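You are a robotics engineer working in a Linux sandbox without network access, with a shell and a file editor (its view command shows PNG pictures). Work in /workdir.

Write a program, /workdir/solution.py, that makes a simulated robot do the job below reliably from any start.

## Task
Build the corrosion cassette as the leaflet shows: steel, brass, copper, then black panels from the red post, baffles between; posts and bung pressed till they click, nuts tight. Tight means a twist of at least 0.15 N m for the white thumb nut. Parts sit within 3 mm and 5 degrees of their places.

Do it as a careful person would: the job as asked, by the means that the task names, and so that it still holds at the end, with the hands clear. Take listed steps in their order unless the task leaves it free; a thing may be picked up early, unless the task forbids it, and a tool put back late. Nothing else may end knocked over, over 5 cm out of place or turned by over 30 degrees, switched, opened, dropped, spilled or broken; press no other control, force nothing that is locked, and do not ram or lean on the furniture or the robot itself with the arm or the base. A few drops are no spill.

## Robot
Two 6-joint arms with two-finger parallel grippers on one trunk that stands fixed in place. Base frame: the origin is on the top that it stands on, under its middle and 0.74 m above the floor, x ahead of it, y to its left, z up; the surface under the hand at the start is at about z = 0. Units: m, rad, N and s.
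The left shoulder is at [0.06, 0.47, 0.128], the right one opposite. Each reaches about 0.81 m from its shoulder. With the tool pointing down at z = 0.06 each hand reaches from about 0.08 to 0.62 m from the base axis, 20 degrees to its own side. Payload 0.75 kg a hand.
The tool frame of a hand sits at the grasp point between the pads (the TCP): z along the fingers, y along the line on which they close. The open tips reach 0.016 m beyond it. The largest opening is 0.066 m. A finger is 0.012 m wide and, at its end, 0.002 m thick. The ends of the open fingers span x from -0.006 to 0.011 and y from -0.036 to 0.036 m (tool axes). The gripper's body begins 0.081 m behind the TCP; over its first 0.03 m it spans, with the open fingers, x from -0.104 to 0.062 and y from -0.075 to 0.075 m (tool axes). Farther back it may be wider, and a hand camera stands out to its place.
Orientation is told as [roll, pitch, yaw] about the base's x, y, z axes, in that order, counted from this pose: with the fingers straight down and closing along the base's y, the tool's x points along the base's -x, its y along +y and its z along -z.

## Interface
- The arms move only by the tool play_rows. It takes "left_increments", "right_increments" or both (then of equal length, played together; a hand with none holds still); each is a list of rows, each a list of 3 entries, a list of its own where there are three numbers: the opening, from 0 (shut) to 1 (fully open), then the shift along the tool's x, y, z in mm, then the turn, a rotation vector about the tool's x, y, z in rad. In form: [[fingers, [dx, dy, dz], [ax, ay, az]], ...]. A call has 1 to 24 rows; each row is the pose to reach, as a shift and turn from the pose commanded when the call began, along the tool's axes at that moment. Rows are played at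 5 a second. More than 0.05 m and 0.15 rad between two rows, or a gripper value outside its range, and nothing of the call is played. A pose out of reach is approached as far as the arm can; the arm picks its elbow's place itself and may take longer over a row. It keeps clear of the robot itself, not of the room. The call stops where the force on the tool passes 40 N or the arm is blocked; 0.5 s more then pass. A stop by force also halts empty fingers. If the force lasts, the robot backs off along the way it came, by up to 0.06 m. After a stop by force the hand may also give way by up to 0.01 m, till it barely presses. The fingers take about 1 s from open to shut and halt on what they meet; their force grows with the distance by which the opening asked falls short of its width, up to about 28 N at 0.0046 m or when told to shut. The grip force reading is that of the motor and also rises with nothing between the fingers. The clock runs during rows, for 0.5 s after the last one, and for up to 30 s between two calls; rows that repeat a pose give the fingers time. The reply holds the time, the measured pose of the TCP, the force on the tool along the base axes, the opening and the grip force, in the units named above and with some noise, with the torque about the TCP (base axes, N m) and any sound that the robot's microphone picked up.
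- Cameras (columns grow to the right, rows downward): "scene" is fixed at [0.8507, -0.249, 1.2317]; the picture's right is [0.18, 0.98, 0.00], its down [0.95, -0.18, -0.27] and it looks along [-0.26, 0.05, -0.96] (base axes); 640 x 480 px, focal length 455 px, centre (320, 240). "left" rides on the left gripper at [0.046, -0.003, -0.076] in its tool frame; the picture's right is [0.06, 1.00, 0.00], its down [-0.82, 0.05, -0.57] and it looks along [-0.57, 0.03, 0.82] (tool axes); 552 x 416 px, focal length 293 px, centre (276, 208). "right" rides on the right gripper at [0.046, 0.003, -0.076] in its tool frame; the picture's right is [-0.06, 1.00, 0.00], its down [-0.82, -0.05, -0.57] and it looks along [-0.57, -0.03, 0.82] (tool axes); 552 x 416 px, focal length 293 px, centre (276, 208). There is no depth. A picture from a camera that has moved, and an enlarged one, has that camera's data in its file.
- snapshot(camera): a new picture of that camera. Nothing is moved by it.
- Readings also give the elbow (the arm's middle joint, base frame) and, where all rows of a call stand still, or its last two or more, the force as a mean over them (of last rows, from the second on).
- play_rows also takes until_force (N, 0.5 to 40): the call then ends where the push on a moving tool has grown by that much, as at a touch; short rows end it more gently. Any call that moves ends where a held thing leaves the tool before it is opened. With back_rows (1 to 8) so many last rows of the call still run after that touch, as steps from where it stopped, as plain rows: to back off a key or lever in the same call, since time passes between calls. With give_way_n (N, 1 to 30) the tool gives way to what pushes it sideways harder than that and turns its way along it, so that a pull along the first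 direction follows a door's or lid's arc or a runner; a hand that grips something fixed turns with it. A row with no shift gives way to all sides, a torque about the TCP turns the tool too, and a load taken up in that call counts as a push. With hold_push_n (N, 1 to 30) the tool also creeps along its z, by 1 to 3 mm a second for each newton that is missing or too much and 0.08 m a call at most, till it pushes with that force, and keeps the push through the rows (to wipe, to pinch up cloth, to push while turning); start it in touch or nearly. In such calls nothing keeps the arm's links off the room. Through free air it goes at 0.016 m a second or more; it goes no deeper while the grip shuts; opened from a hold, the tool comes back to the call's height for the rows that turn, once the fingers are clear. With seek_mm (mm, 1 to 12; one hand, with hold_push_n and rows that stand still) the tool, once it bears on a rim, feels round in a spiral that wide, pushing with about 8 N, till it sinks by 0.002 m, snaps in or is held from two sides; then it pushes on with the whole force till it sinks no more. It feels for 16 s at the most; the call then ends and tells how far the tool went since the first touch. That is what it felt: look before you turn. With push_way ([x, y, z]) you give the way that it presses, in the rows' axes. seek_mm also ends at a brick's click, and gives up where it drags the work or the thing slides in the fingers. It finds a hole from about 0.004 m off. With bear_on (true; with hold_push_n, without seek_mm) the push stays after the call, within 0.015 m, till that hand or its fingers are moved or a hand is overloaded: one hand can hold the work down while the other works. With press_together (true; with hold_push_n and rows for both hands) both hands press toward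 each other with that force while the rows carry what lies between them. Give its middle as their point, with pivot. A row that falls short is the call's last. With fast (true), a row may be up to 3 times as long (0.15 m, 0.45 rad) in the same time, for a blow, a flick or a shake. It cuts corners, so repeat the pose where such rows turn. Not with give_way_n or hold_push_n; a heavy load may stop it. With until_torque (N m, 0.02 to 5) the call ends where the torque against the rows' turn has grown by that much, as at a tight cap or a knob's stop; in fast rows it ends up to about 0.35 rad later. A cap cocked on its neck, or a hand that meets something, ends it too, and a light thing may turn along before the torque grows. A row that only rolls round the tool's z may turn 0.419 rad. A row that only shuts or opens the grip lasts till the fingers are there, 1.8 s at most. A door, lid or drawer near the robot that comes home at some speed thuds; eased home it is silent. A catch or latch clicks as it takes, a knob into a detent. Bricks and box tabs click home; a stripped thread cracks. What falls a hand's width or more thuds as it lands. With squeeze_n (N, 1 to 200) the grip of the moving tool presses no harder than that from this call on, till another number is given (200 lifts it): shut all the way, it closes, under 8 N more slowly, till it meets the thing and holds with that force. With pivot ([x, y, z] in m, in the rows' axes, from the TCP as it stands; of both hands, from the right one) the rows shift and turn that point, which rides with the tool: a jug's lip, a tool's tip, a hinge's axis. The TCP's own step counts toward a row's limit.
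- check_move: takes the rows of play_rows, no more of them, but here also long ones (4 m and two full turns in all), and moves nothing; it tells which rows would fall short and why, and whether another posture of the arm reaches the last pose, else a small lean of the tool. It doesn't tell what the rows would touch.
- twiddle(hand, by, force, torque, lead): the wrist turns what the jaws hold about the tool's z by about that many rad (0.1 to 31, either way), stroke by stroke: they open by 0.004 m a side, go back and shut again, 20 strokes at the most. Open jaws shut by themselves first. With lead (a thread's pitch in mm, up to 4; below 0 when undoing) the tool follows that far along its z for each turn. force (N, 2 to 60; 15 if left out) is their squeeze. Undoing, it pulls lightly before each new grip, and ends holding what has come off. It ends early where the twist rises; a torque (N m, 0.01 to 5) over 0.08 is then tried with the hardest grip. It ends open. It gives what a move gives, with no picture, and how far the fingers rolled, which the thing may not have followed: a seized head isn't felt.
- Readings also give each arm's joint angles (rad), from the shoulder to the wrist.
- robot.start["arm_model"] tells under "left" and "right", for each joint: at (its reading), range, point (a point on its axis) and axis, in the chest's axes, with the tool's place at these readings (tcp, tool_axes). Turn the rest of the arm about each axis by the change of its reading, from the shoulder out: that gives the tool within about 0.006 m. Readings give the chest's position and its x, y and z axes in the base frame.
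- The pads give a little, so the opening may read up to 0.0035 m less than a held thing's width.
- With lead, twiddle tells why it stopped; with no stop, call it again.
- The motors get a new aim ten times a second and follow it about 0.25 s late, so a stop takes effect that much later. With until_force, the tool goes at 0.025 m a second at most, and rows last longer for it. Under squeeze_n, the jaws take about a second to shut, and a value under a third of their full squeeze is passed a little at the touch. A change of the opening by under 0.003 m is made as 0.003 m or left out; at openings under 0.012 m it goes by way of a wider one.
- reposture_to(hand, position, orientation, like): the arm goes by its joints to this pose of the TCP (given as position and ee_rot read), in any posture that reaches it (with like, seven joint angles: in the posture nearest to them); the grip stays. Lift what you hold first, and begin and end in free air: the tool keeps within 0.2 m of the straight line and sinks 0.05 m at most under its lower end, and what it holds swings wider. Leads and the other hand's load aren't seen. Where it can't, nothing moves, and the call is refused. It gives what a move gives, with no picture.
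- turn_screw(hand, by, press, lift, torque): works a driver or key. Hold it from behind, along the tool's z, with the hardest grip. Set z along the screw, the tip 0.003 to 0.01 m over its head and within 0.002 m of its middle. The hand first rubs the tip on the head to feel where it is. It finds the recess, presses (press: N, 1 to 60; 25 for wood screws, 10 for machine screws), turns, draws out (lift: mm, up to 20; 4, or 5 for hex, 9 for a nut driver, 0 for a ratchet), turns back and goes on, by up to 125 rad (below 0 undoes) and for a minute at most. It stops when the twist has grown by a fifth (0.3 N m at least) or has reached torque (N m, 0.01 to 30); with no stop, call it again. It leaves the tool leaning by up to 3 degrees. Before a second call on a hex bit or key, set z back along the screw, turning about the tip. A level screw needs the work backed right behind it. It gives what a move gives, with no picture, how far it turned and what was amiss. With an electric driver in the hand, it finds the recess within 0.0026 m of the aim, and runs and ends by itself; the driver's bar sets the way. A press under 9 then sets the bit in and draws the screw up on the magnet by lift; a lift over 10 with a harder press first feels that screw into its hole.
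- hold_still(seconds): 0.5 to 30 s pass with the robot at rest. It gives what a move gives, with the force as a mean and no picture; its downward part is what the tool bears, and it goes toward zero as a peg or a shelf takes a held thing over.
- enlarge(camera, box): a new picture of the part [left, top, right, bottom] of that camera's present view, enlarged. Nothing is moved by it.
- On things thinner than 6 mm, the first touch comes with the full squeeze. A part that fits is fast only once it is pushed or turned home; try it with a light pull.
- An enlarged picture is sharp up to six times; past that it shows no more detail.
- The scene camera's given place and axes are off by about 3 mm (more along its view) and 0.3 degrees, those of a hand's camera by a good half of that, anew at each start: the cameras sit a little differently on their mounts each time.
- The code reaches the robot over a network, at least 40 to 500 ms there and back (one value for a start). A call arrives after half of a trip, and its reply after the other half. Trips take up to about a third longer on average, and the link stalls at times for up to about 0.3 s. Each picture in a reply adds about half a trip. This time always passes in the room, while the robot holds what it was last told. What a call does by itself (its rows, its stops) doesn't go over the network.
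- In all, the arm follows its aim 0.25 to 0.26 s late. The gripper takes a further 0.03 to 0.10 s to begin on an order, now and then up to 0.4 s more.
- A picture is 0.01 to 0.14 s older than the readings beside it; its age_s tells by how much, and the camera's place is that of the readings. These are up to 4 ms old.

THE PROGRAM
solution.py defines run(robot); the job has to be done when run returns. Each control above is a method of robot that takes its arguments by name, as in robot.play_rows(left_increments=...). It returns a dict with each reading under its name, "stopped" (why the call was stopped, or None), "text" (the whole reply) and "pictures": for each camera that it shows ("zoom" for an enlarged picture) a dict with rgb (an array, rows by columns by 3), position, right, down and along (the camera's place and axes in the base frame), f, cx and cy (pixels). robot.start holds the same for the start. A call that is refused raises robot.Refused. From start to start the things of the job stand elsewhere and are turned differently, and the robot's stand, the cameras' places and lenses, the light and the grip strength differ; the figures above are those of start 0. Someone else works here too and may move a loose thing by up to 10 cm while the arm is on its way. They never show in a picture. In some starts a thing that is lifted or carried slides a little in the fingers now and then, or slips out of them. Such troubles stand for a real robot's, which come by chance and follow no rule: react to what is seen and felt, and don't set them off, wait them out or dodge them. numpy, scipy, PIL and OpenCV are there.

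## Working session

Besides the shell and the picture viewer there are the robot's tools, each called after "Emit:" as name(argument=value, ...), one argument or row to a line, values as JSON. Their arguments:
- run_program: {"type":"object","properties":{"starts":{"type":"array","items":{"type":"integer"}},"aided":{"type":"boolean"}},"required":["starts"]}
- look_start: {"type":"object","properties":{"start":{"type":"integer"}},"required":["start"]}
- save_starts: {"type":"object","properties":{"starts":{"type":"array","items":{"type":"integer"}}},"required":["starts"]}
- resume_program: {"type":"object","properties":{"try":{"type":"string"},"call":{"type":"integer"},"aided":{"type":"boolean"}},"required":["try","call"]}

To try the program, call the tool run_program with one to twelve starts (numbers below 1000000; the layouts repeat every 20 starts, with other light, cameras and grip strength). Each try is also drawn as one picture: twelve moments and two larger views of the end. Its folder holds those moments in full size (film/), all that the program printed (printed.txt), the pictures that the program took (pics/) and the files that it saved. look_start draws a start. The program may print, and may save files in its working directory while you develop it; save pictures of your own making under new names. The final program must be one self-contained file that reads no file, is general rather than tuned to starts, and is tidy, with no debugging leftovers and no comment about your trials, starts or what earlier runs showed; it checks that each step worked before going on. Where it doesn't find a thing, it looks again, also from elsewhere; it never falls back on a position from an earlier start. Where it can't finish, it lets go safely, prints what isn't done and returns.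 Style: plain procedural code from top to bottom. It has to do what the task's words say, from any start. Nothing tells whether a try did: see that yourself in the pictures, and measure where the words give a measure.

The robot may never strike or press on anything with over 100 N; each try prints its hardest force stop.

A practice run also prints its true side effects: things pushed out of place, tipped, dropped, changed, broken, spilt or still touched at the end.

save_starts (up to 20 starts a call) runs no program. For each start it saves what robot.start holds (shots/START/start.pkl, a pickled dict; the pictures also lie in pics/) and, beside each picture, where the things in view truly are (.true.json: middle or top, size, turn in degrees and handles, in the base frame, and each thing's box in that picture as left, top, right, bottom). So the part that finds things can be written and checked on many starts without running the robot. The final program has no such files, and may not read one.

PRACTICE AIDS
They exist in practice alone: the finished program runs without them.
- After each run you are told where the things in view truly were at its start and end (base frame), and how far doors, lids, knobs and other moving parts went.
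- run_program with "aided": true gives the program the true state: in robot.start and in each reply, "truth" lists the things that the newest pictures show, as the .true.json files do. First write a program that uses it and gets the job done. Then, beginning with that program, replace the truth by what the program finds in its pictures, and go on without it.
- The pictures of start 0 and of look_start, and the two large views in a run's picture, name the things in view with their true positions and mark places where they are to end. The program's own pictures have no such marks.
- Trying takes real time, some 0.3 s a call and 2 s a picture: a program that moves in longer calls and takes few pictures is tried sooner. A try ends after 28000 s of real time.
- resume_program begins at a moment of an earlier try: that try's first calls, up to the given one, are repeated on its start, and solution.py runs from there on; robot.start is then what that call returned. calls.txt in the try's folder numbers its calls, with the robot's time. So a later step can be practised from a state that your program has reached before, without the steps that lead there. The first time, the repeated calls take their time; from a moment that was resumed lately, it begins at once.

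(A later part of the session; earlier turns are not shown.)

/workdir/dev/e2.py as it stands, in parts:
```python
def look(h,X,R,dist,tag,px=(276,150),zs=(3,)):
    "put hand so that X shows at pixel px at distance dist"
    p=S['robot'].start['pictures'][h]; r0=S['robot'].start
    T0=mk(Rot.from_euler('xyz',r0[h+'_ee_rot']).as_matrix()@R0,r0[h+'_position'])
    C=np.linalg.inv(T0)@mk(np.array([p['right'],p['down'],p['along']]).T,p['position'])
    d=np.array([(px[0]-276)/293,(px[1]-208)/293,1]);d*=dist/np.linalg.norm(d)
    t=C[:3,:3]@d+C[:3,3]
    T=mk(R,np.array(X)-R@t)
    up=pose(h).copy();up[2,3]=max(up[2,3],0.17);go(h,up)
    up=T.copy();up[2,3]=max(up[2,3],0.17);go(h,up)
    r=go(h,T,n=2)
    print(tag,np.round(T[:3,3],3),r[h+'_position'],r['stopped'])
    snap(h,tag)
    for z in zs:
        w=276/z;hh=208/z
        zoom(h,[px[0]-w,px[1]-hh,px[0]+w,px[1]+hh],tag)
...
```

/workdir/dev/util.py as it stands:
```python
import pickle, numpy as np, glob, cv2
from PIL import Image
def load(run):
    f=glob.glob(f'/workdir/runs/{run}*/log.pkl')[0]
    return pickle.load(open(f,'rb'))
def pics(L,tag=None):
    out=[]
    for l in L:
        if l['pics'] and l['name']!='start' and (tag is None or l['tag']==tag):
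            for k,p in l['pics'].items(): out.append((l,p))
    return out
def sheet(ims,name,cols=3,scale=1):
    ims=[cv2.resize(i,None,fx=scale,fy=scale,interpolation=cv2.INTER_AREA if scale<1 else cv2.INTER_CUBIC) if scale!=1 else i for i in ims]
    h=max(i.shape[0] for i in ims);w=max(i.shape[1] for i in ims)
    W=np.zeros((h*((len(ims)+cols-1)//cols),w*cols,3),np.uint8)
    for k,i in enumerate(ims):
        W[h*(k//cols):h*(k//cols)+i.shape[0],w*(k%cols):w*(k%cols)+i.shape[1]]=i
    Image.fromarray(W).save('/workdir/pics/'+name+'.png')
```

View /workdir/pics/a.png

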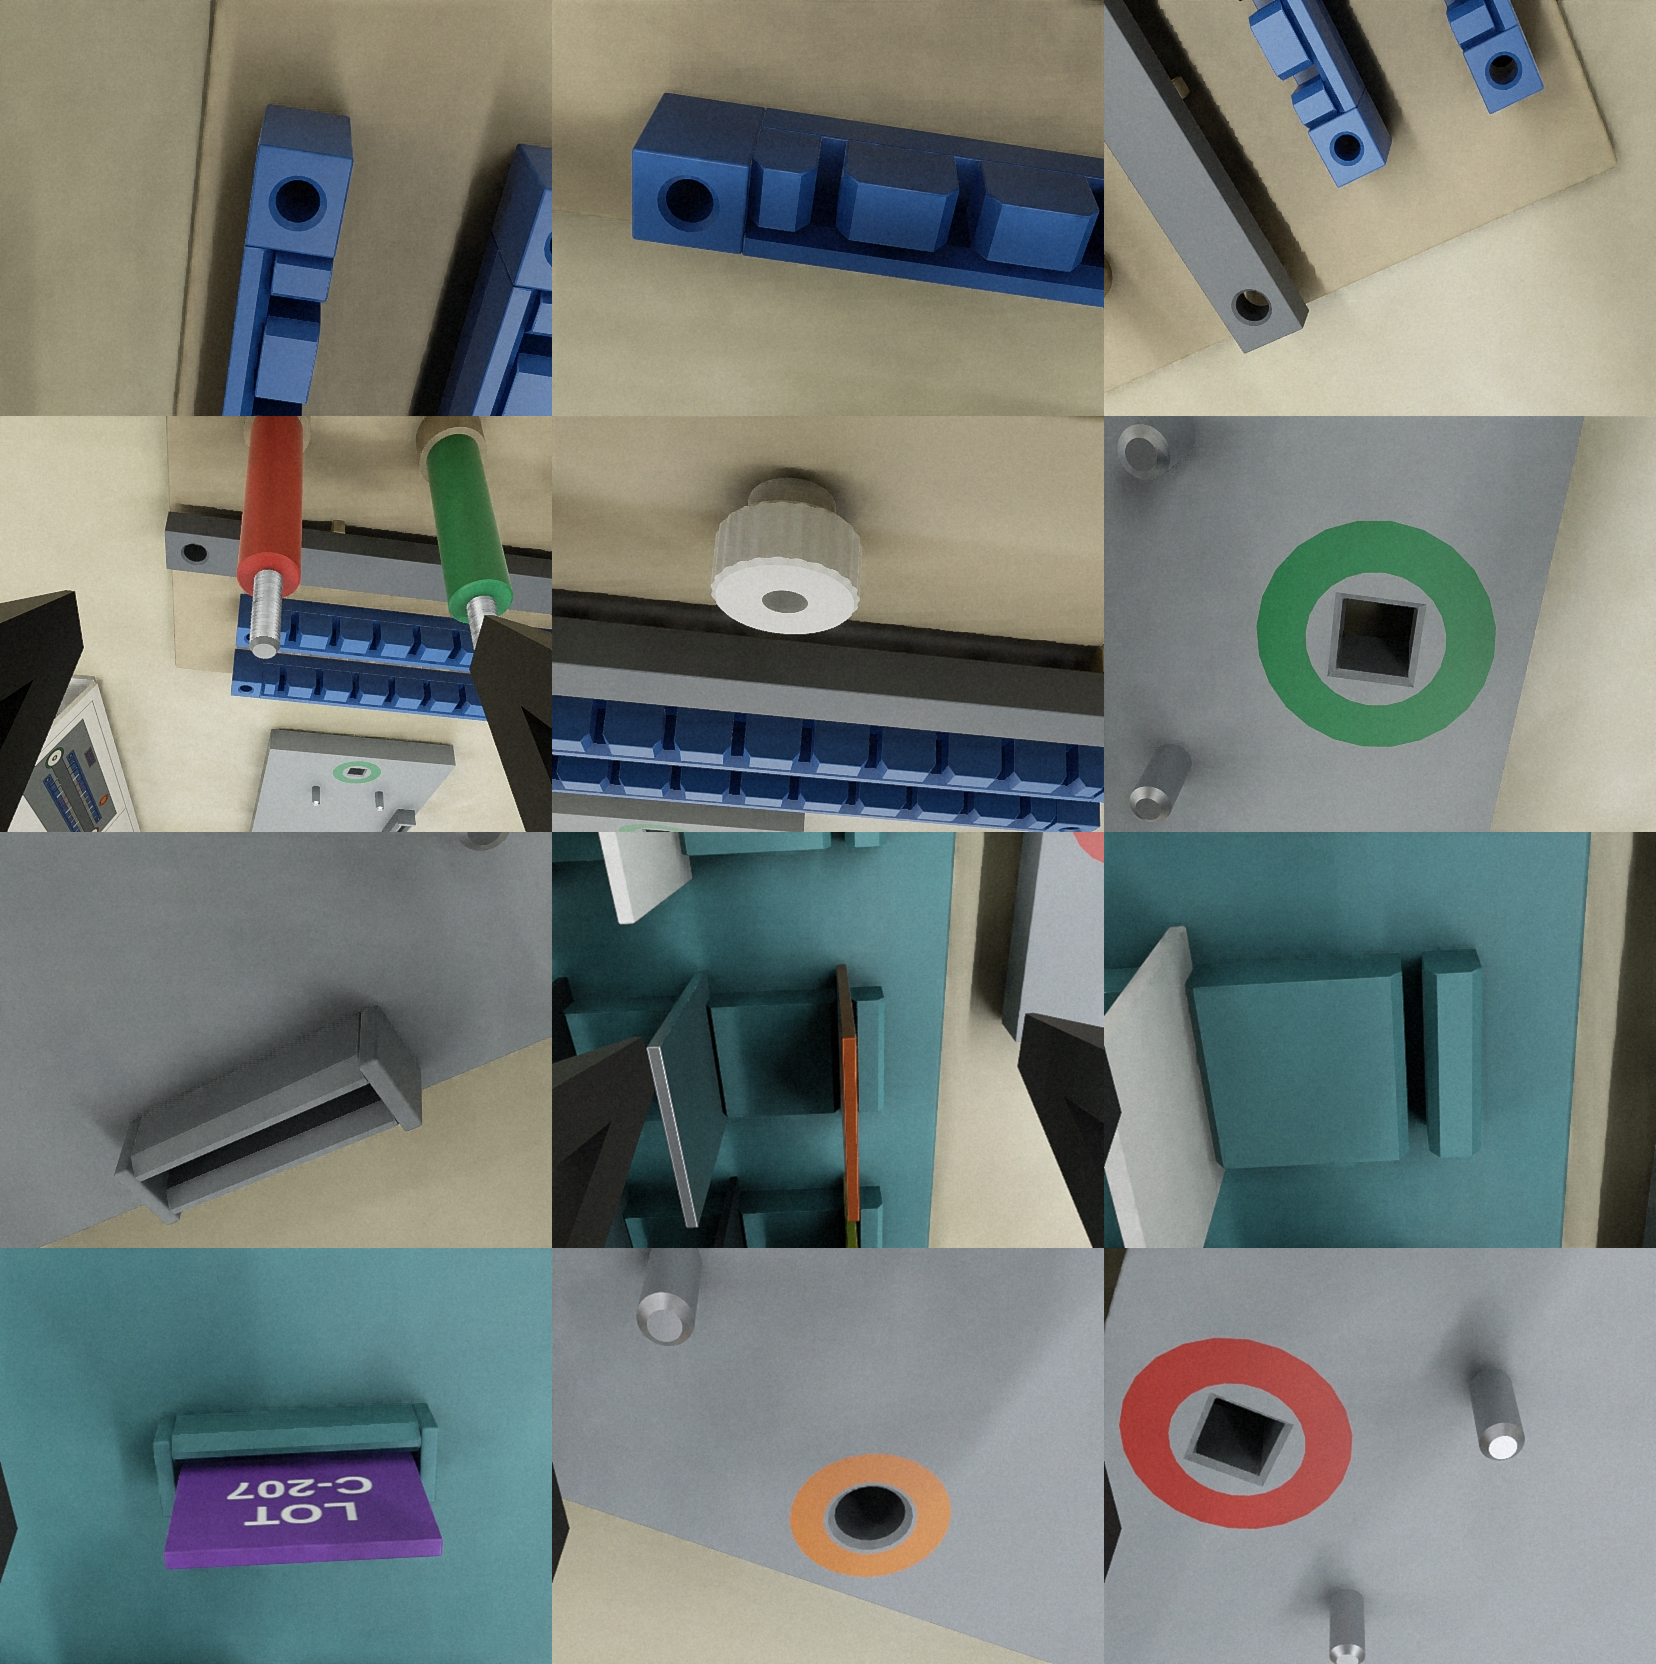

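```bash
cd /workdir
cat > dev/p0_geom.py <<'E'
import cv2
import numpy as np
from scipy.optimize import least_squares
from scipy.spatial import ConvexHull, cKDTree
from scipy.spatial.transform import Rotation

MM = 0.001
X, Y, Z = np.eye(3)
DOWN = np.diag([-1.0, 1.0, -1.0])
RANDOM = np.random.default_rng(0)


# ---------------------------------------------------------------- frames

def unit(v):
    v = np.asarray(v, float)
    return v / np.maximum(np.linalg.norm(v, axis=-1, keepdims=True), 1e-12)


def rot(vector):
    return Rotation.from_rotvec(vector).as_matrix()


def turn(axis, degrees):
    return rot(unit(axis) * np.radians(degrees))


def rotvec(R):
    return Rotation.from_matrix(R).as_rotvec()


def frame(R=np.eye(3), p=(0, 0, 0)):
    T = np.eye(4)
    T[:3, :3] = R
    T[:3, 3] = p
    return T


def shift(x, y, z):
    """A frame shifted by so many millimetres."""
    return frame(p=np.array([x, y, z]) * MM)


def moved(T, d):
    return frame(T[:3, :3], T[:3, 3] + d)


def inv(T):
    return frame(T[:3, :3].T, -T[:3, :3].T @ T[:3, 3])


def apply(T, points):
    return np.asarray(points) @ T[:3, :3].T + T[:3, 3]


def step_of(T):
    return np.r_[T[:3, 3], rotvec(T[:3, :3])]


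def frame_of(step):
    return frame(rot(step[3:]), step[:3])


def between(A, B, s):
    return A @ frame_of(s * step_of(inv(A) @ B))


def angle(a, b):
    return np.degrees(np.arccos(np.clip(unit(a) @ unit(b), -1, 1)))


def swing(a, b):
    """The shortest rotation that takes direction a to direction b."""
    return turn(np.cross(a, b), angle(a, b))


def heading(v):
    return np.degrees(np.arctan2(v[1], v[0]))
E
cat > dev/p1_shapes.py <<'E'


# ---------------------------------------------------------------- shapes (given in millimetres)

def solid(corners, lined=True):
    """A convex body: its corners, its face planes and its sharp edges."""
    corners = np.array(corners, float) * MM
    planes = ConvexHull(corners).equations
    planes = planes[np.unique(np.round(planes, 6) + 0.0, axis=0, return_index=True)[1]]
    on = np.abs(corners @ planes[:, :3].T + planes[:, 3]) < 1e-7
    lines = []
    for i in range(len(corners) if lined else 0):
        for j in range(i):
            faces = planes[on[i] & on[j], :3]
            if len(faces) == 2:
                lines.append((corners[i], corners[j]))
    return dict(corners=corners, planes=planes, lines=lines)


def box(x0, x1, y0, y1, z0, z1, lined=True):
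    return solid([(x, y, z) for x in (x0, x1) for y in (y0, y1) for z in (z0, z1)], lined)


def ring_points(radius, z, x=0.0, y=0.0, n=16):
    a = np.arange(n) * 2 * np.pi / n
    return np.c_[x + radius * np.cos(a), y + radius * np.sin(a), np.full(n, float(z))]


def circle(radius, z, x=0.0, y=0.0):
    return outline(ring_points(radius, z, x, y, 8 * max(4, round(radius))))


def outline(corners):
    corners = np.array(corners, float) * MM
    return list(zip(corners, np.roll(corners, -1, 0)))


def square(half, z, x=0.0, y=0.0):
    return outline([(x + a * half, y + b * half, z) for a, b in ((1, 1), (1, -1), (-1, -1), (-1, 1))])


def rod(radius, z0, z1, x=0.0, y=0.0):
    """An upright cylinder; its side lines depend on where it is seen from."""
    body = solid(np.r_[ring_points(radius, z0, x, y), ring_points(radius, z1, x, y)], False)
    body["lines"] = circle(radius, z0, x, y) + circle(radius, z1, x, y)
    body["rod"] = np.array([radius, z0, z1, x, y]) * MM
    return body


def shape(solids, marks=()):
    """A rigid thing: solids that hide what is behind them, and points along its true edges."""
    planes = np.zeros((len(solids), max(len(s["planes"]) for s in solids), 4))
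    planes[:, :, 3] = -1
    for k, s in enumerate(solids):
        planes[k, :len(s["planes"])] = s["planes"]
    lines = [line for s in solids for line in s["lines"]]
    points, ways, marked = [np.zeros((0, 3))], [np.zeros((0, 3))], [np.zeros(0, bool)]
    for k, (a, b) in enumerate(lines + list(marks)):
        n = max(1, round(np.linalg.norm(b - a) / MM))
        points.append(a + np.outer((np.arange(n) + 0.5) / n, b - a))
        ways.append(np.tile(unit(b - a), (n, 1)))
        marked.append(np.full(n, k >= len(lines)))
    points, ways, marked = np.concatenate(points), np.concatenate(ways), np.concatenate(marked)
    u = unit(np.cross(ways, [0.31, 0.53, 0.79]))
    filled = np.zeros(len(points))
    for a in np.arange(24) * np.pi / 12:
        probe = points + 0.2 * MM * (np.cos(a) * u + np.sin(a) * np.cross(ways, u))
        filled += ((planes[:, :, :3] @ probe.T + planes[:, :, 3:]) < 0).all(1).any(0)
    keep = marked | ((np.abs(filled - 12) > 1) & (filled < 22))
    bounds = np.array([[s["corners"].min(0), s["corners"].max(0)] for s in solids])
    return dict(solids=solids, planes=planes, points=points[keep], ways=ways[keep], bounds=bounds,
                rods=[s["rod"] for s in solids if "rod" in s])
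E
cat > dev/p3_vision.py <<'E'


# ---------------------------------------------------------------- pictures

def camera_frame(picture):
    R = np.array([picture["right"], picture["down"], picture["along"]], float).T
    u, _, v = np.linalg.svd(R)
    return frame(u @ v, picture["position"])


def view_of(picture, T):
    """A picture with its lens and with the camera's frame T."""
    rgb = np.asarray(picture["rgb"])[:, :, :3]
    return dict(rgb=rgb, tone=np.log(rgb.astype(np.float32) + 25), T=T, f=picture["f"],
                centre=np.array([picture["cx"] - 0.5, picture["cy"] - 0.5]), blurred={})


def project(view, points):
    c = apply(inv(view["T"]), points)
    return view["centre"] + view["f"] * c[..., :2] / np.maximum(c[..., 2:], 1e-3)


def on_level(view, pixels, z):
    """Where the rays through these pixels meet the height z."""
    flat = (np.asarray(pixels, float) - view["centre"]) / view["f"]
    rays = np.concatenate([flat, np.ones(flat.shape[:-1] + (1,))], -1) @ view["T"][:3, :3].T
    return view["T"][:3, 3] + rays * (z - view["T"][2, 3]) / np.minimum(rays[..., 2:], -1e-3)


def inside(view, pixels, border=3):
    height, width = view["rgb"].shape[:2]
    return ((pixels > border) & (pixels < [width - 1 - border, height - 1 - border])).all(-1)


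def sample(image, pixels):
    flat = pixels.reshape(-1, pixels.shape[-2], 2).astype(np.float32)
    out = cv2.remap(image, flat[..., 0], flat[..., 1], cv2.INTER_LINEAR, borderMode=cv2.BORDER_REPLICATE)
    return out.reshape(pixels.shape[:-1] + (-1,))


def hidden(points, eye, things, grow=-0.08 * MM):
    """Which points are cut off from the eye by any of the (shape, frame) pairs."""
    out = np.zeros(len(points), bool)
    for form, T in things:
        p, e = apply(inv(T), points), apply(inv(T), eye)
        d = e - p
        d[np.abs(d) < 1e-9] = 1e-9
        for planes, (low, high) in zip(form["planes"], form["bounds"]):
            a, b = (low - abs(grow) - p) / d, (high + abs(grow) - p) / d
            near = np.flatnonzero(~out & (np.minimum(a, b).max(1).clip(0) < np.maximum(a, b).min(1).clip(None, 1)))
            if len(near):
                gap = p[near] @ planes[:, :3].T + planes[:, 3] - grow
                rate = d[near] @ planes[:, :3].T + 1e-15
                t = -gap / rate
                out[near] = np.where(rate < 0, t, 0).max(1).clip(0) < np.where(rate > 0, t, 1).min(1).clip(None, 1)
    return out


def edges_of(things, eye):
    """Points and directions along the edges of the (shape, frame) pairs, as seen from the eye."""
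    points, ways = [], []
    for form, T in things:
        p, w = [form["points"]], [form["ways"]]
        e = apply(inv(T), eye)
        for radius, z0, z1, x, y in form["rods"]:
            far = np.hypot(e[0] - x, e[1] - y)
            for sign in (-1, 1) if far > 1.2 * radius else ():
                a = np.arctan2(e[1] - y, e[0] - x) + sign * np.arccos(radius / far)
                z = np.arange(z0 + 0.5 * MM, z1, MM)
                p.append(np.c_[np.full(len(z), x + radius * np.cos(a)), np.full(len(z), y + radius * np.sin(a)), z])
                w.append(np.tile(Z, (len(z), 1)))
        points.append(apply(T, np.concatenate(p)))
        ways.append(np.concatenate(w) @ T[:3, :3].T)
    return np.concatenate(points), np.concatenate(ways)


def visible_edges(view, things, screens, most):
    """Edge points of the things that the view should show, with their directions."""
    eye = view["T"][:3, 3]
    points, ways = edges_of(things, eye)
    pixels = project(view, points)
    keep = inside(view, pixels) & ((points - eye) @ view["T"][:3, 2] > 0.02)
    keep &= np.linalg.norm(np.cross(ways, unit(points - eye)), axis=1) > 0.25
    order = np.flatnonzero(keep)
    order = order[np.random.default_rng(1).permutation(len(order))]
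    order = order[np.sort(np.unique(np.c_[pixels[order] // 3, np.round(2 * ways[order])], axis=0, return_index=True)[1])]
    order = order[:4 * most]
    order = order[~hidden(points[order], eye, things)]
    order = order[~hidden(points[order], eye, screens, 1.0 * MM)][:most]
    return points[order], ways[order]


def edge_profiles(view, points, ways, T, reach):
    """Across each edge point: how sharply the picture changes, and how a step of frame T moves the point."""
    pixels = project(view, points)
    along = unit(project(view, points + 0.1 * MM * ways) - pixels)
    across = np.c_[-along[:, 1], along[:, 0]]
    pitch = max(0.5, reach / 14)
    offsets = np.arange(-16, 17) * pitch
    blur = round(max(0.7, 0.7 * pitch), 1)
    if blur not in view["blurred"]:
        view["blurred"][blur] = cv2.GaussianBlur(view["tone"], (0, 0), blur)
    grid = pixels[:, None] + offsets[None, :, None] * across[:, None]
    span = max(1.5, pitch) * along[:, None]
    before, middle, after = (sample(view["blurred"][blur], grid + s * span) for s in (-1, 0, 1))
    mean = (before + middle + after) / 3
    change = (mean[:, 2:] - mean[:, :-2]) / (2 * pitch)
    drift = (after - before)[:, 1:-1] / (2 * max(1.5, pitch))
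    size = [np.sqrt(c.mean(2) ** 2 + 4 * c.var(2)) * blur for c in (change, drift)]
    strength = np.maximum(size[0] - size[1], 0) * inside(view, grid[:, 1:-1], 1)
    arms = points - T[:3, 3]
    moves = [np.tile(a, (len(points), 1)) for a in T[:3, :3].T] + [np.cross(a, arms) for a in T[:3, :3].T]
    rates = np.stack([((project(view, points + 1e-5 * m) - pixels) * across).sum(1) / 1e-5 for m in moves], 1)
    return strength, offsets[1:-1], rates, pixels


def edge_peaks(strength, offsets):
    """The crests of the profiles: their exact offsets, and weights that saturate with contrast."""
    a, b, c = strength[:, :-2], strength[:, 1:-1], strength[:, 2:]
    crest = (b > a) & (b >= c) & (b > 0.004)
    where = offsets[1:-1] + (offsets[1] - offsets[0]) * 0.5 * (c - a) / np.maximum(2 * b - a - c, 1e-9) * crest
    return where, crest * b ** 2 / (b ** 2 + 0.016 ** 2) * (b / (b.max(1, keepdims=True) + 1e-9)) ** 0.3


def fit(views, parts, guess, spread, screens=(), search=True, most=350):
    """Fit the frame of a rigid group of (shape, local frame) pairs to the edges in the views.

    spread is the covariance of the guess, as a step in its own axes. Returns the frame, its
    covariance and the share of its edges that were found."""
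    values, vectors = np.linalg.eigh(spread)
    root = vectors * np.sqrt(np.maximum(values, 1e-14))
    T, z, left = guess, np.zeros(6), np.eye(6)
    share, count = 0.0, 0
    for stage in range(5):
        things = [(form, T @ local) for form, local in parts]
        rows = []
        for view in views:
            points, ways = visible_edges(view, things, screens, most)
            if len(points) < 4:
                continue
            rates = edge_profiles(view, points, ways, T, 7)[2] @ root
            doubt = np.percentile(np.linalg.norm(rates @ left, axis=1), 80)
            reach = np.clip(2.5 * doubt, 7, 70)
            strength, offsets = edge_profiles(view, points, ways, T, reach)[:2]
            rows.append(edge_peaks(strength, offsets) + (rates, np.full(len(points), offsets[1] - offsets[0])))
        if not rows:
            return guess, spread, 0.0, 0
        where, weight, rates, pitch = (np.concatenate(column) for column in zip(*rows))
        trust = min(1.0, 60 / len(pitch))
        dz = np.zeros(6)
        if search and stage < 2:
            grid = np.arange(-16, 17)
            table = (weight[:, :, None] * np.exp(-0.5 * ((where / pitch[:, None])[:, :, None] - grid) ** 2)).max(1)
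            pool = RANDOM.normal(size=(2500, 6)) @ left.T
            pool[0] = 0
            for size in (0.4, 0.25, 0.15, 0.08, 0):
                slots = np.clip(np.rint(pool @ (rates / pitch[:, None]).T).astype(int) + 16, 0, 32)
                score = 2 * trust * table[np.arange(len(pitch)), slots].sum(1) - 0.5 * ((z + pool) ** 2).sum(1)
                best = pool[np.argsort(-score)[:30]]
                pool = np.r_[best, np.repeat(best, 25, 0) + size * RANDOM.normal(size=(750, 6)) @ left.T]
            dz = best[0]
        for width in (2.5, 2.0, 1.6, 1.6, 1.6) if stage < 4 else (1.6, 1.6, 1.6):
            miss = where - (rates @ dz)[:, None]
            near = weight * np.exp(-0.5 * (miss / (width * pitch[:, None])) ** 2)
            total = near.sum(1)
            pull = (near * miss).sum(1) / (total + 1e-9)
            sure = trust * total / (total + 0.15) / (1.2 * pitch) ** 2
            knowledge = (rates * sure[:, None]).T @ rates + np.eye(6)
            dz = dz + np.linalg.solve(knowledge, rates.T @ (sure * pull) - z - dz)
        share, count = float(np.mean(near.max(1) > 0.15)), len(pitch)
        z = z + dz
        T = guess @ frame_of(root @ z)
        left = np.linalg.cholesky(np.linalg.inv(knowledge) * 9 + np.eye(6) * 0.3 ** (2 * stage + 2))
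    return T, root @ np.linalg.inv(knowledge) @ root.T, share, count


def doubt_of(millimetres, degrees):
    return np.diag(np.r_[np.ones(3) * millimetres * MM, np.radians(np.ones(3) * degrees)] ** 2)


def doubt_about(T, centre, spread):
    """The covariance of frame T when it is uncertain as if fixed to the frame centre with that spread."""
    R, p = T[:3, :3].T @ centre[:3, :3], apply(inv(centre), T[:3, 3])
    A = np.block([[R, -R @ np.cross(np.eye(3), p)], [np.zeros((3, 3)), R]])
    return A @ spread @ A.T
E
cat > dev/t1.py <<'E'
from util import *
for f in ('p0_geom','p1_shapes','p3_vision'): exec(open(f+'.py').read())
def overlay(view,things,screens=(),scale=2,col=(255,0,255)):
    im=cv2.resize(view['rgb'],None,fx=scale,fy=scale,interpolation=cv2.INTER_CUBIC).copy()
    pts,_=visible_edges(view,things,screens,4000)
    for u in project(view,pts):
        cv2.circle(im,tuple(np.rint((u+0.5)*scale-0.5).astype(int).tolist()),0 if scale<2 else 1,col,-1)
    return im
def tool(r,h): return frame(Rotation.from_euler('xyz',r[h+'_ee_rot']).as_matrix()@DOWN,r[h+'_position'])
E
cd dev; cat > t2.py <<'E'
exec(open('t1.py').read())
L=load('004_start0')
P=pics(L,'fing')+pics(L,'board')[-1:]
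l,p=P[0]
C=inv(tool(l['last'],'left'))@camera_frame(p);print(np.round(C,4))
print([l['last']['left_width'] for l,p in P])
ims=[]
for l,p in [P[4],P[1]]:
    im=(255*(p['rgb']/255.)**0.5).astype(np.uint8)
    im=cv2.resize(im,None,fx=2,fy=2,interpolation=cv2.INTER_CUBIC)
    for x in range(0,552,50): cv2.line(im,(2*x,0),(2*x,831),(0,255,255),1)
    for y in range(0,416,50): cv2.line(im,(0,2*y),(1103,2*y),(0,255,255),1)
    ims.append(im)
sheet(ims,'a',1)
E
python3 t2.py
```

```text
[[ 5.900e-02 -8.157e-01 -5.754e-01  4.510e-02]
 [ 9.983e-01  4.780e-02  3.450e-02 -3.000e-03]
 [-7.000e-04 -5.765e-01  8.171e-01 -7.630e-02]
 [ 0.000e+00  0.000e+00  0.000e+00  1.000e+00]]
[0.0459, 0.026, 0.0129, 0.0, 0.0661]
```

View /workdir/pics/a.png

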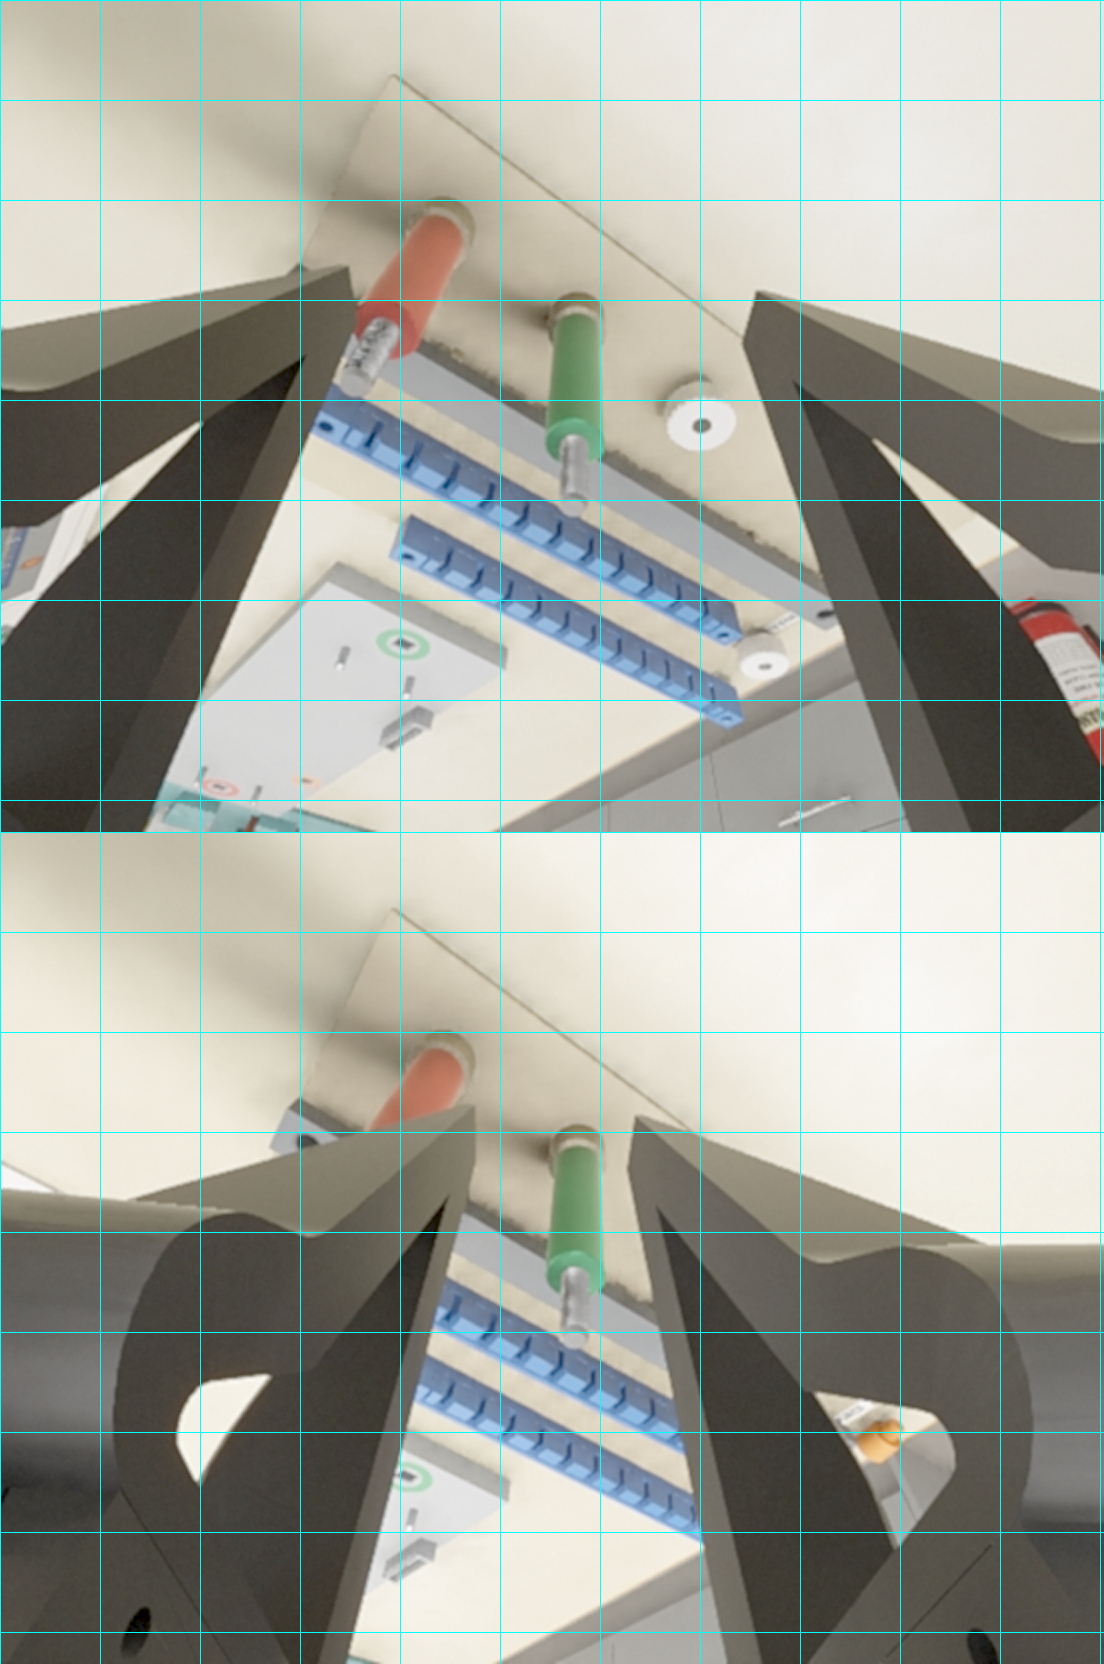

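```bash
cd /workdir/dev; cat > t2.py <<'E'
exec(open('t1.py').read())
L=load('004_start0')
P=pics(L,'fing')
l,p=P[0]
C=inv(tool(l['last'],'left'))@camera_frame(p)
v=view_of(p,C)
def tri(obs):
    def res(x): return np.concatenate([project(v,np.array([x[0],s*(x[1]+w/2),x[2]])*MM)-(np.array(u)/2-0.25) for s,w,u in obs])
    r=least_squares(res,[0,0,0]);return np.round(r.x,1),np.round(np.abs(r.fun).max(),1)
print('tip+',tri([(-1,66.1,(349,267)),(1,66.1,(757,291)),(-1,26,(473,273)),(1,26,(637,284))]))
print('tip-',tri([(-1,66.1,(355,320)),(1,66.1,(744,344)),(-1,26,(474,328)),(1,26,(629,337))]))
print('apex',tri([(-1,66.1,(305,357)),(1,66.1,(793,380)),(-1,26,(447,364)),(1,26,(656,374))]))
print('knee',tri([(-1,66.1,(30,390)),(1,66.1,(1075,442)),(-1,26,(310,404)),(1,26,(820,431))]))
print('hole',tri([(-1,26,(140,802)),(1,26,(982,817))]))
def tri2(a,b):
    # intersect with plane y
    flat=(np.array(a)/2-0.25-v['centre'])/v['f'];d=C[:3,:3]@np.r_[flat,1];t=(b*MM-C[1,3])/d[1];return np.round((C[:3,3]+t*d)/MM,1)
print(tri2((145,831),-33),tri2((912,831),33),tri2((347,831),-13),tri2((733,831),13))
print('top',tri([(-1,26,(130,367)),(1,26,(1010,418))]),tri([(-1,26,(230,380)),(1,26,(905,414))]))
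for u in [(0,330),(0,360),(1103,392),(130,367),(960,412)]:
    flat=(np.array(u)/2-0.25-v['centre'])/v['f'];d=C[:3,:3]@np.r_[flat,1]
    print(u,[np.round((C[:3,3]+(z*MM-C[2,3])/d[2]*d)/MM,1).tolist() for z in (-40,-30,-20,-10)])
E
python3 t2.py
```

```text
tip+ (array([ 8. ,  0.5, 15.4]), np.float64(0.6))
tip- (array([-1.2,  0.4, 14.1]), np.float64(1.0))
apex (array([ 1.8,  2.2, -3.2]), np.float64(1.2))
knee (array([ 19.7,   6.3, -40.4]), np.float64(1.3))
hole (array([ 11.9,   8.3, -63.6]), np.float64(1.5))
[-12.4 -33.  -56.6] [-13.8  33.  -54.8] [  3.  -13.  -61.7] [ -3.  13. -59.]
top (array([ 25.8,  13.8, -46.5]), np.float64(1.9)) (array([ 22.3,  11. , -41.7]), np.float64(0.2))
(0, 330) [[24.5, -39.7, -40.0], [18.8, -49.8, -30.0], [13.1, -59.9, -20.0], [7.4, -70.0, -10.0]]
(0, 360) [[22.0, -40.8, -40.0], [15.7, -51.3, -30.0], [9.3, -61.7, -20.0], [3.0, -72.1, -10.0]]
(1103, 392) [[24.0, 39.1, -40.0], [18.2, 50.6, -30.0], [12.4, 62.2, -20.0], [6.6, 73.8, -10.0]]
(130, 367) [[22.0, -31.8, -40.0], [15.6, -39.8, -30.0], [9.3, -47.7, -20.0], [2.9, -55.7, -10.0]]
(960, 412) [[21.6, 29.3, -40.0], [15.2, 38.3, -30.0], [8.7, 47.2, -20.0], [2.3, 56.1, -10.0]]
```

```bash
cd /workdir/dev; cat > t2.py <<'E'
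exec(open('t1.py').read())
L=load('004_start0')
P=pics(L,'fing')
l,p=P[0]
C=inv(tool(l['last'],'left'))@camera_frame(p)
v=view_of(p,C)
def line(tip,obs,z):
    def res(x):
        o=[]
        for s,w,u in obs:
            a,b=project(v,np.array([[tip[0],s*(tip[1]+w/2),tip[2]],[x[0],s*(x[1]+w/2),z]])*MM);n=unit([a[1]-b[1],b[0]-a[0]]);o.append((np.array(u)/2-0.25-a)@n)
        return o
    r=least_squares(res,[0,0]);return np.round(r.x,1),np.round(np.abs(r.fun).max(),1)
print(line((-1.2,.4,14.1),[(-1,66.1,(145,831)),(1,66.1,(912,831)),(-1,26,(347,831)),(1,26,(733,831))],-50))
print(line((8,.5,15.4),[(-1,66.1,(0,330)),(1,66.1,(1103,392)),(-1,26,(130,367)),(1,26,(960,412))],-45))
def base_shape(t=18):
    return shape([box(-170,170,-64,64,0,t)]+[rod(3,t,31,x,y) for x in(-120,120) for y in(-24,24)]+[box(46,96,-58,-46,t,t+12)],
      circle(17,t,-148)+circle(10,t,-148)+circle(17,t,148)+circle(10,t,148)+square(5.2,t,148)+square(5.2,t,-148)+circle(12,t,-80,-48)+circle(5.2,t,-80,-48))
B=base_shape()
ims=[]
import time
for l,p in pics(L,'base')[:9]:
    v=view_of(p,camera_frame(p))
    T0=frame(turn(Z,85),(0.49,-0.013,0))
    t=time.time()
    T,cov,sh,n=fit([v],[(B,np.eye(4))],T0,doubt_about(T0,v['T'],doubt_of(6,2.5)))
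    E=inv(tool(l['last'],'left'))@T0@inv(T)@tool(l['last'],'left')
    print(round(time.time()-t,2),round(sh,2),n,np.round(E[:3,3]*1000,1),np.round(np.degrees(rotvec(E[:3,:3])),1))
    ims.append(overlay(v,[(B,T)],scale=1))
sheet(ims,'a',3)
E
python3 t2.py
```

```text
(array([-25.3,   7. ]), np.float64(2.0))
(array([21. , 25.7]), np.float64(3.8))
0.09 0.76 350 [-0.8  6.2 -0.2] [ 0.3  2.6 -2. ]
0.08 0.73 350 [0.7 5.4 0.1] [ 1.2  2.  -2.6]
0.08 0.74 350 [ 1.7  6.1 -0.4] [ 1.   1.4 -3. ]
0.08 0.89 350 [ 3.7 -0.3  0.3] [ 2.  -0.8 -2.2]
0.08 0.92 350 [ 3.1 -1.8 -0.6] [ 1.2 -1.8 -2.5]
0.08 0.64 350 [ 1.4 -6.3  1.6] [ 0.3 -2.3 -2.9]
0.08 0.65 350 [-2.1 -8.5  5.1] [-0.1 -2.3 -2.3]
0.08 0.66 350 [-3.  -8.8  3.1] [-0.4 -2.4 -2.9]
0.08 0.93 350 [ 3.9 -0.4  0.2] [ 2.1 -1.1 -2.2]
```

View /workdir/pics/a.png

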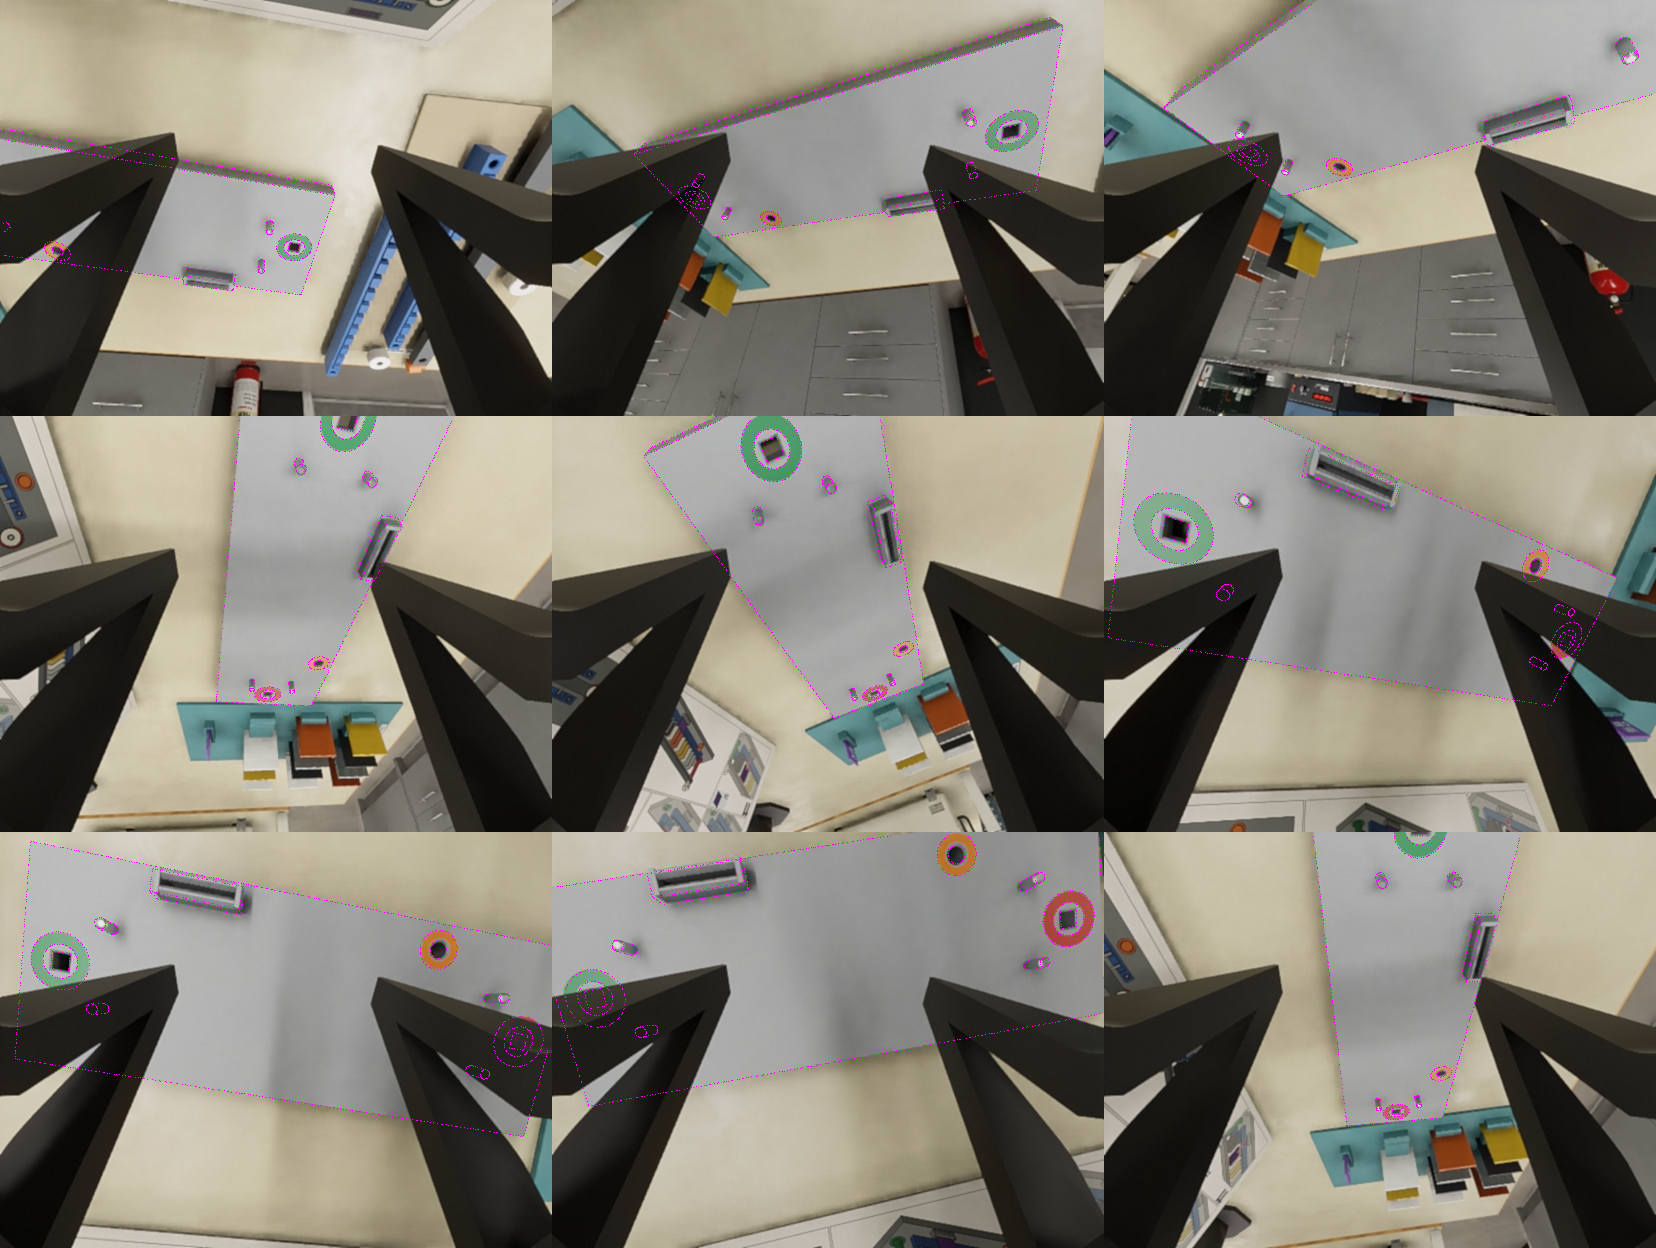

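```bash
cd /workdir/dev; cat >> t1.py <<'E'
FING=[shape([solid([(8,s*.5,15.4),(-1.2,s*.4,14.1),(8,s*2.5,15.4),(-1.2,s*2.4,14.1),(21,s*25.7,-45),(21,s*6,-45),(-25.3,s*7,-50),(-25.3,s*26,-50)]),
      solid([(x,s*y,z) for x,z in((25,-44),(26,-50),(15,-72),(-30,-72),(-30,-50)) for y in(8,60)])]) for s in(-1,1)]
def fingers(T,w): return [(FING[0],T@shift(0,-w*500,0)),(FING[1],T@shift(0,w*500,0))]
def groups(L,tags=None):
    "lists of views taken at one hand pose"
    G=[];cur=None
    for l in L:
        if l['name'] in('snapshot','enlarge') and l['args']['camera']!='scene' and (tags is None or l['tag'] in tags):
            p=list(l['pics'].values())[0];h=l['args']['camera']
            if cur is None:
                cur=dict(views=[],tag=l['tag'],h=h,r=l['last'],scr=fingers(tool(l['last'],h),l['last'][h+'_width']));G.append(cur)
            cur['views'].append(view_of(p,camera_frame(p)))
        else: cur=None
    return G
def escore(G,form):
    s=0;n=0
    for g in G:
        for v in g['views']:
            pts,ways=visible_edges(v,[(form,g['T'])],g['scr'],3000)
            if len(pts)<4: continue
            st,off,_,_=edge_profiles(v,pts,ways,g['T'],7)
            w,k=edge_peaks(st,off)
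            s+=((k*np.exp(-0.5*(w/0.9)**2)).max(1)-0.25).sum()
    return s
def dimfit(G,build,par,keys,rounds=2,rng=1.5):
    for it in range(rounds):
        form=build(**par)
        for g in G:
            g['T'],cov,sh,n=fit(g['views'],[(form,np.eye(4))],g['T'],doubt_about(g['T'],g['views'][0]['T'],doubt_of(1.5,.5)),g['scr'],most=800)
        for k in keys:
            xs=par[k]+np.linspace(-rng,rng,9)/(1+2*it)
            sc=[escore(G,build(**{**par,k:x})) for x in xs]
            par[k]=round(float(xs[np.argmax(sc)]),2)
        print(par,flush=True)
    return par
E
cat > t2.py <<'E'
exec(open('t1.py').read())
def holder(x,y,z,hl=23.5,hw=6,hh=12,el=2.5,sw=1.8,ch=2):
    S=[solid([(x+a*(hl-el),y+s*b,z+c) for a in(-1,1) for b,c in((sw,0),(hw,0),(hw,hh-ch),(hw-ch,hh),(sw+ch,hh),(sw,hh-ch))]) if hw-ch>sw+ch+.05 else
       solid([(x+a*(hl-el),y+s*b,z+c) for a in(-1,1) for b,c in((sw,0),(hw,0),(hw,hh-ch),((hw+sw)/2,hh),(sw,hh-ch))]) for s in(-1,1)]
    return S+[box(x+min(s*hl,s*(hl-el)),x+max(s*hl,s*(hl-el)),y-hw,y+hw,z,z+hh) for s in(-1,1)]
def base_shape(t=18,ro=17,ri=10,sq=5.2,oo=12,oi=6.5,oh=5.2,ox=-80,oy=-48,px=120,py=24,pt=30.5,rx=148,hx=70,hy=-52,hl=24,hw=6,hh=12,W=64,Lx=170):
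    return shape([box(-Lx,Lx,-W,W,0,t)]+[rod(3,t,pt,x,y) for x in(-px,px) for y in(-py,py)]+holder(hx,hy,t,hl,hw,hh),
      circle(ro,t,-rx)+circle(ri,t,-rx)+circle(ro,t,rx)+circle(ri,t,rx)+square(sq,t-1,rx)+square(sq,t-1,-rx)+circle(oo,t,ox,oy)+circle(oi,t,ox,oy)+circle(oh,t-1,ox,oy))
B=base_shape()
G=[]
for run,tags,T0 in(('004_start0',['base'],frame(turn(Z,85),(0.49,-0.013,0))),('005_start9',['green','holder','orange','pin'],frame(turn(Z,90),(0.483,-0.016,0)))):
    for g in groups(load(run),tags):
        T,cov,sh,n=fit(g['views'][:1],[(B,np.eye(4))],T0,doubt_about(T0,g['views'][0]['T'],doubt_of(6,2.5)),g['scr'])
        g['T']=T;G.append(g);print(g['tag'],round(sh,2),end=';')
G=G[1:2]+G[5:8]+G[10:]
import inspect
par={k:v.default for k,v in inspect.signature(base_shape).parameters.items()}
par=dimfit(G,base_shape,par,[k for k in par if k not in('W','Lx')],3,2)
B=base_shape(**par)
sheet([overlay(g['views'][-1],[(B,g['T'])],g['scr'],scale=1.5) for g in G[-4:]],'a',2)
E
time python3 t2.py
```

```text
base 0.94;base 0.93;base 0.88;base 0.9;base 0.91;base 0.87;base 0.86;base 0.81;base 0.9;base 0.92;green 0.93;holder 0.84;orange 0.91;pin 0.91;{'t': 18.0, 'ro': 17.0, 'ri': 10.0, 'sq': 3.7, 'oo': 12.0, 'oi': 7.0, 'oh': 4.2, 'ox': -80.0, 'oy': -48.0, 'px': 119.0, 'py': 24.0, 'pt': 30.5, 'rx': 148.0, 'hx': 70.0, 'hy': -52.0, 'hl': 24.0, 'hw': 6.0, 'hh': 13.5, 'W': 64, 'Lx': 170}
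{'t': 18.0, 'ro': 16.83, 'ri': 10.0, 'sq': 4.37, 'oo': 11.83, 'oi': 7.0, 'oh': 3.87, 'ox': -80.0, 'oy': -48.0, 'px': 119.0, 'py': 24.0, 'pt': 30.67, 'rx': 148.0, 'hx': 70.0, 'hy': -52.0, 'hl': 23.83, 'hw': 6.33, 'hh': 13.5, 'W': 64, 'Lx': 170}
{'t': 18.0, 'ro': 16.83, 'ri': 10.0, 'sq': 4.27, 'oo': 11.83, 'oi': 7.1, 'oh': 3.47, 'ox': -80.0, 'oy': -48.1, 'px': 119.0, 'py': 24.0, 'pt': 30.57, 'rx': 148.0, 'hx': 70.1, 'hy': -52.0, 'hl': 23.83, 'hw': 6.43, 'hh': 13.6, 'W': 64, 'Lx': 170}
real	1m4.053s
user	1m8.757s
sys	0m0.403s
```

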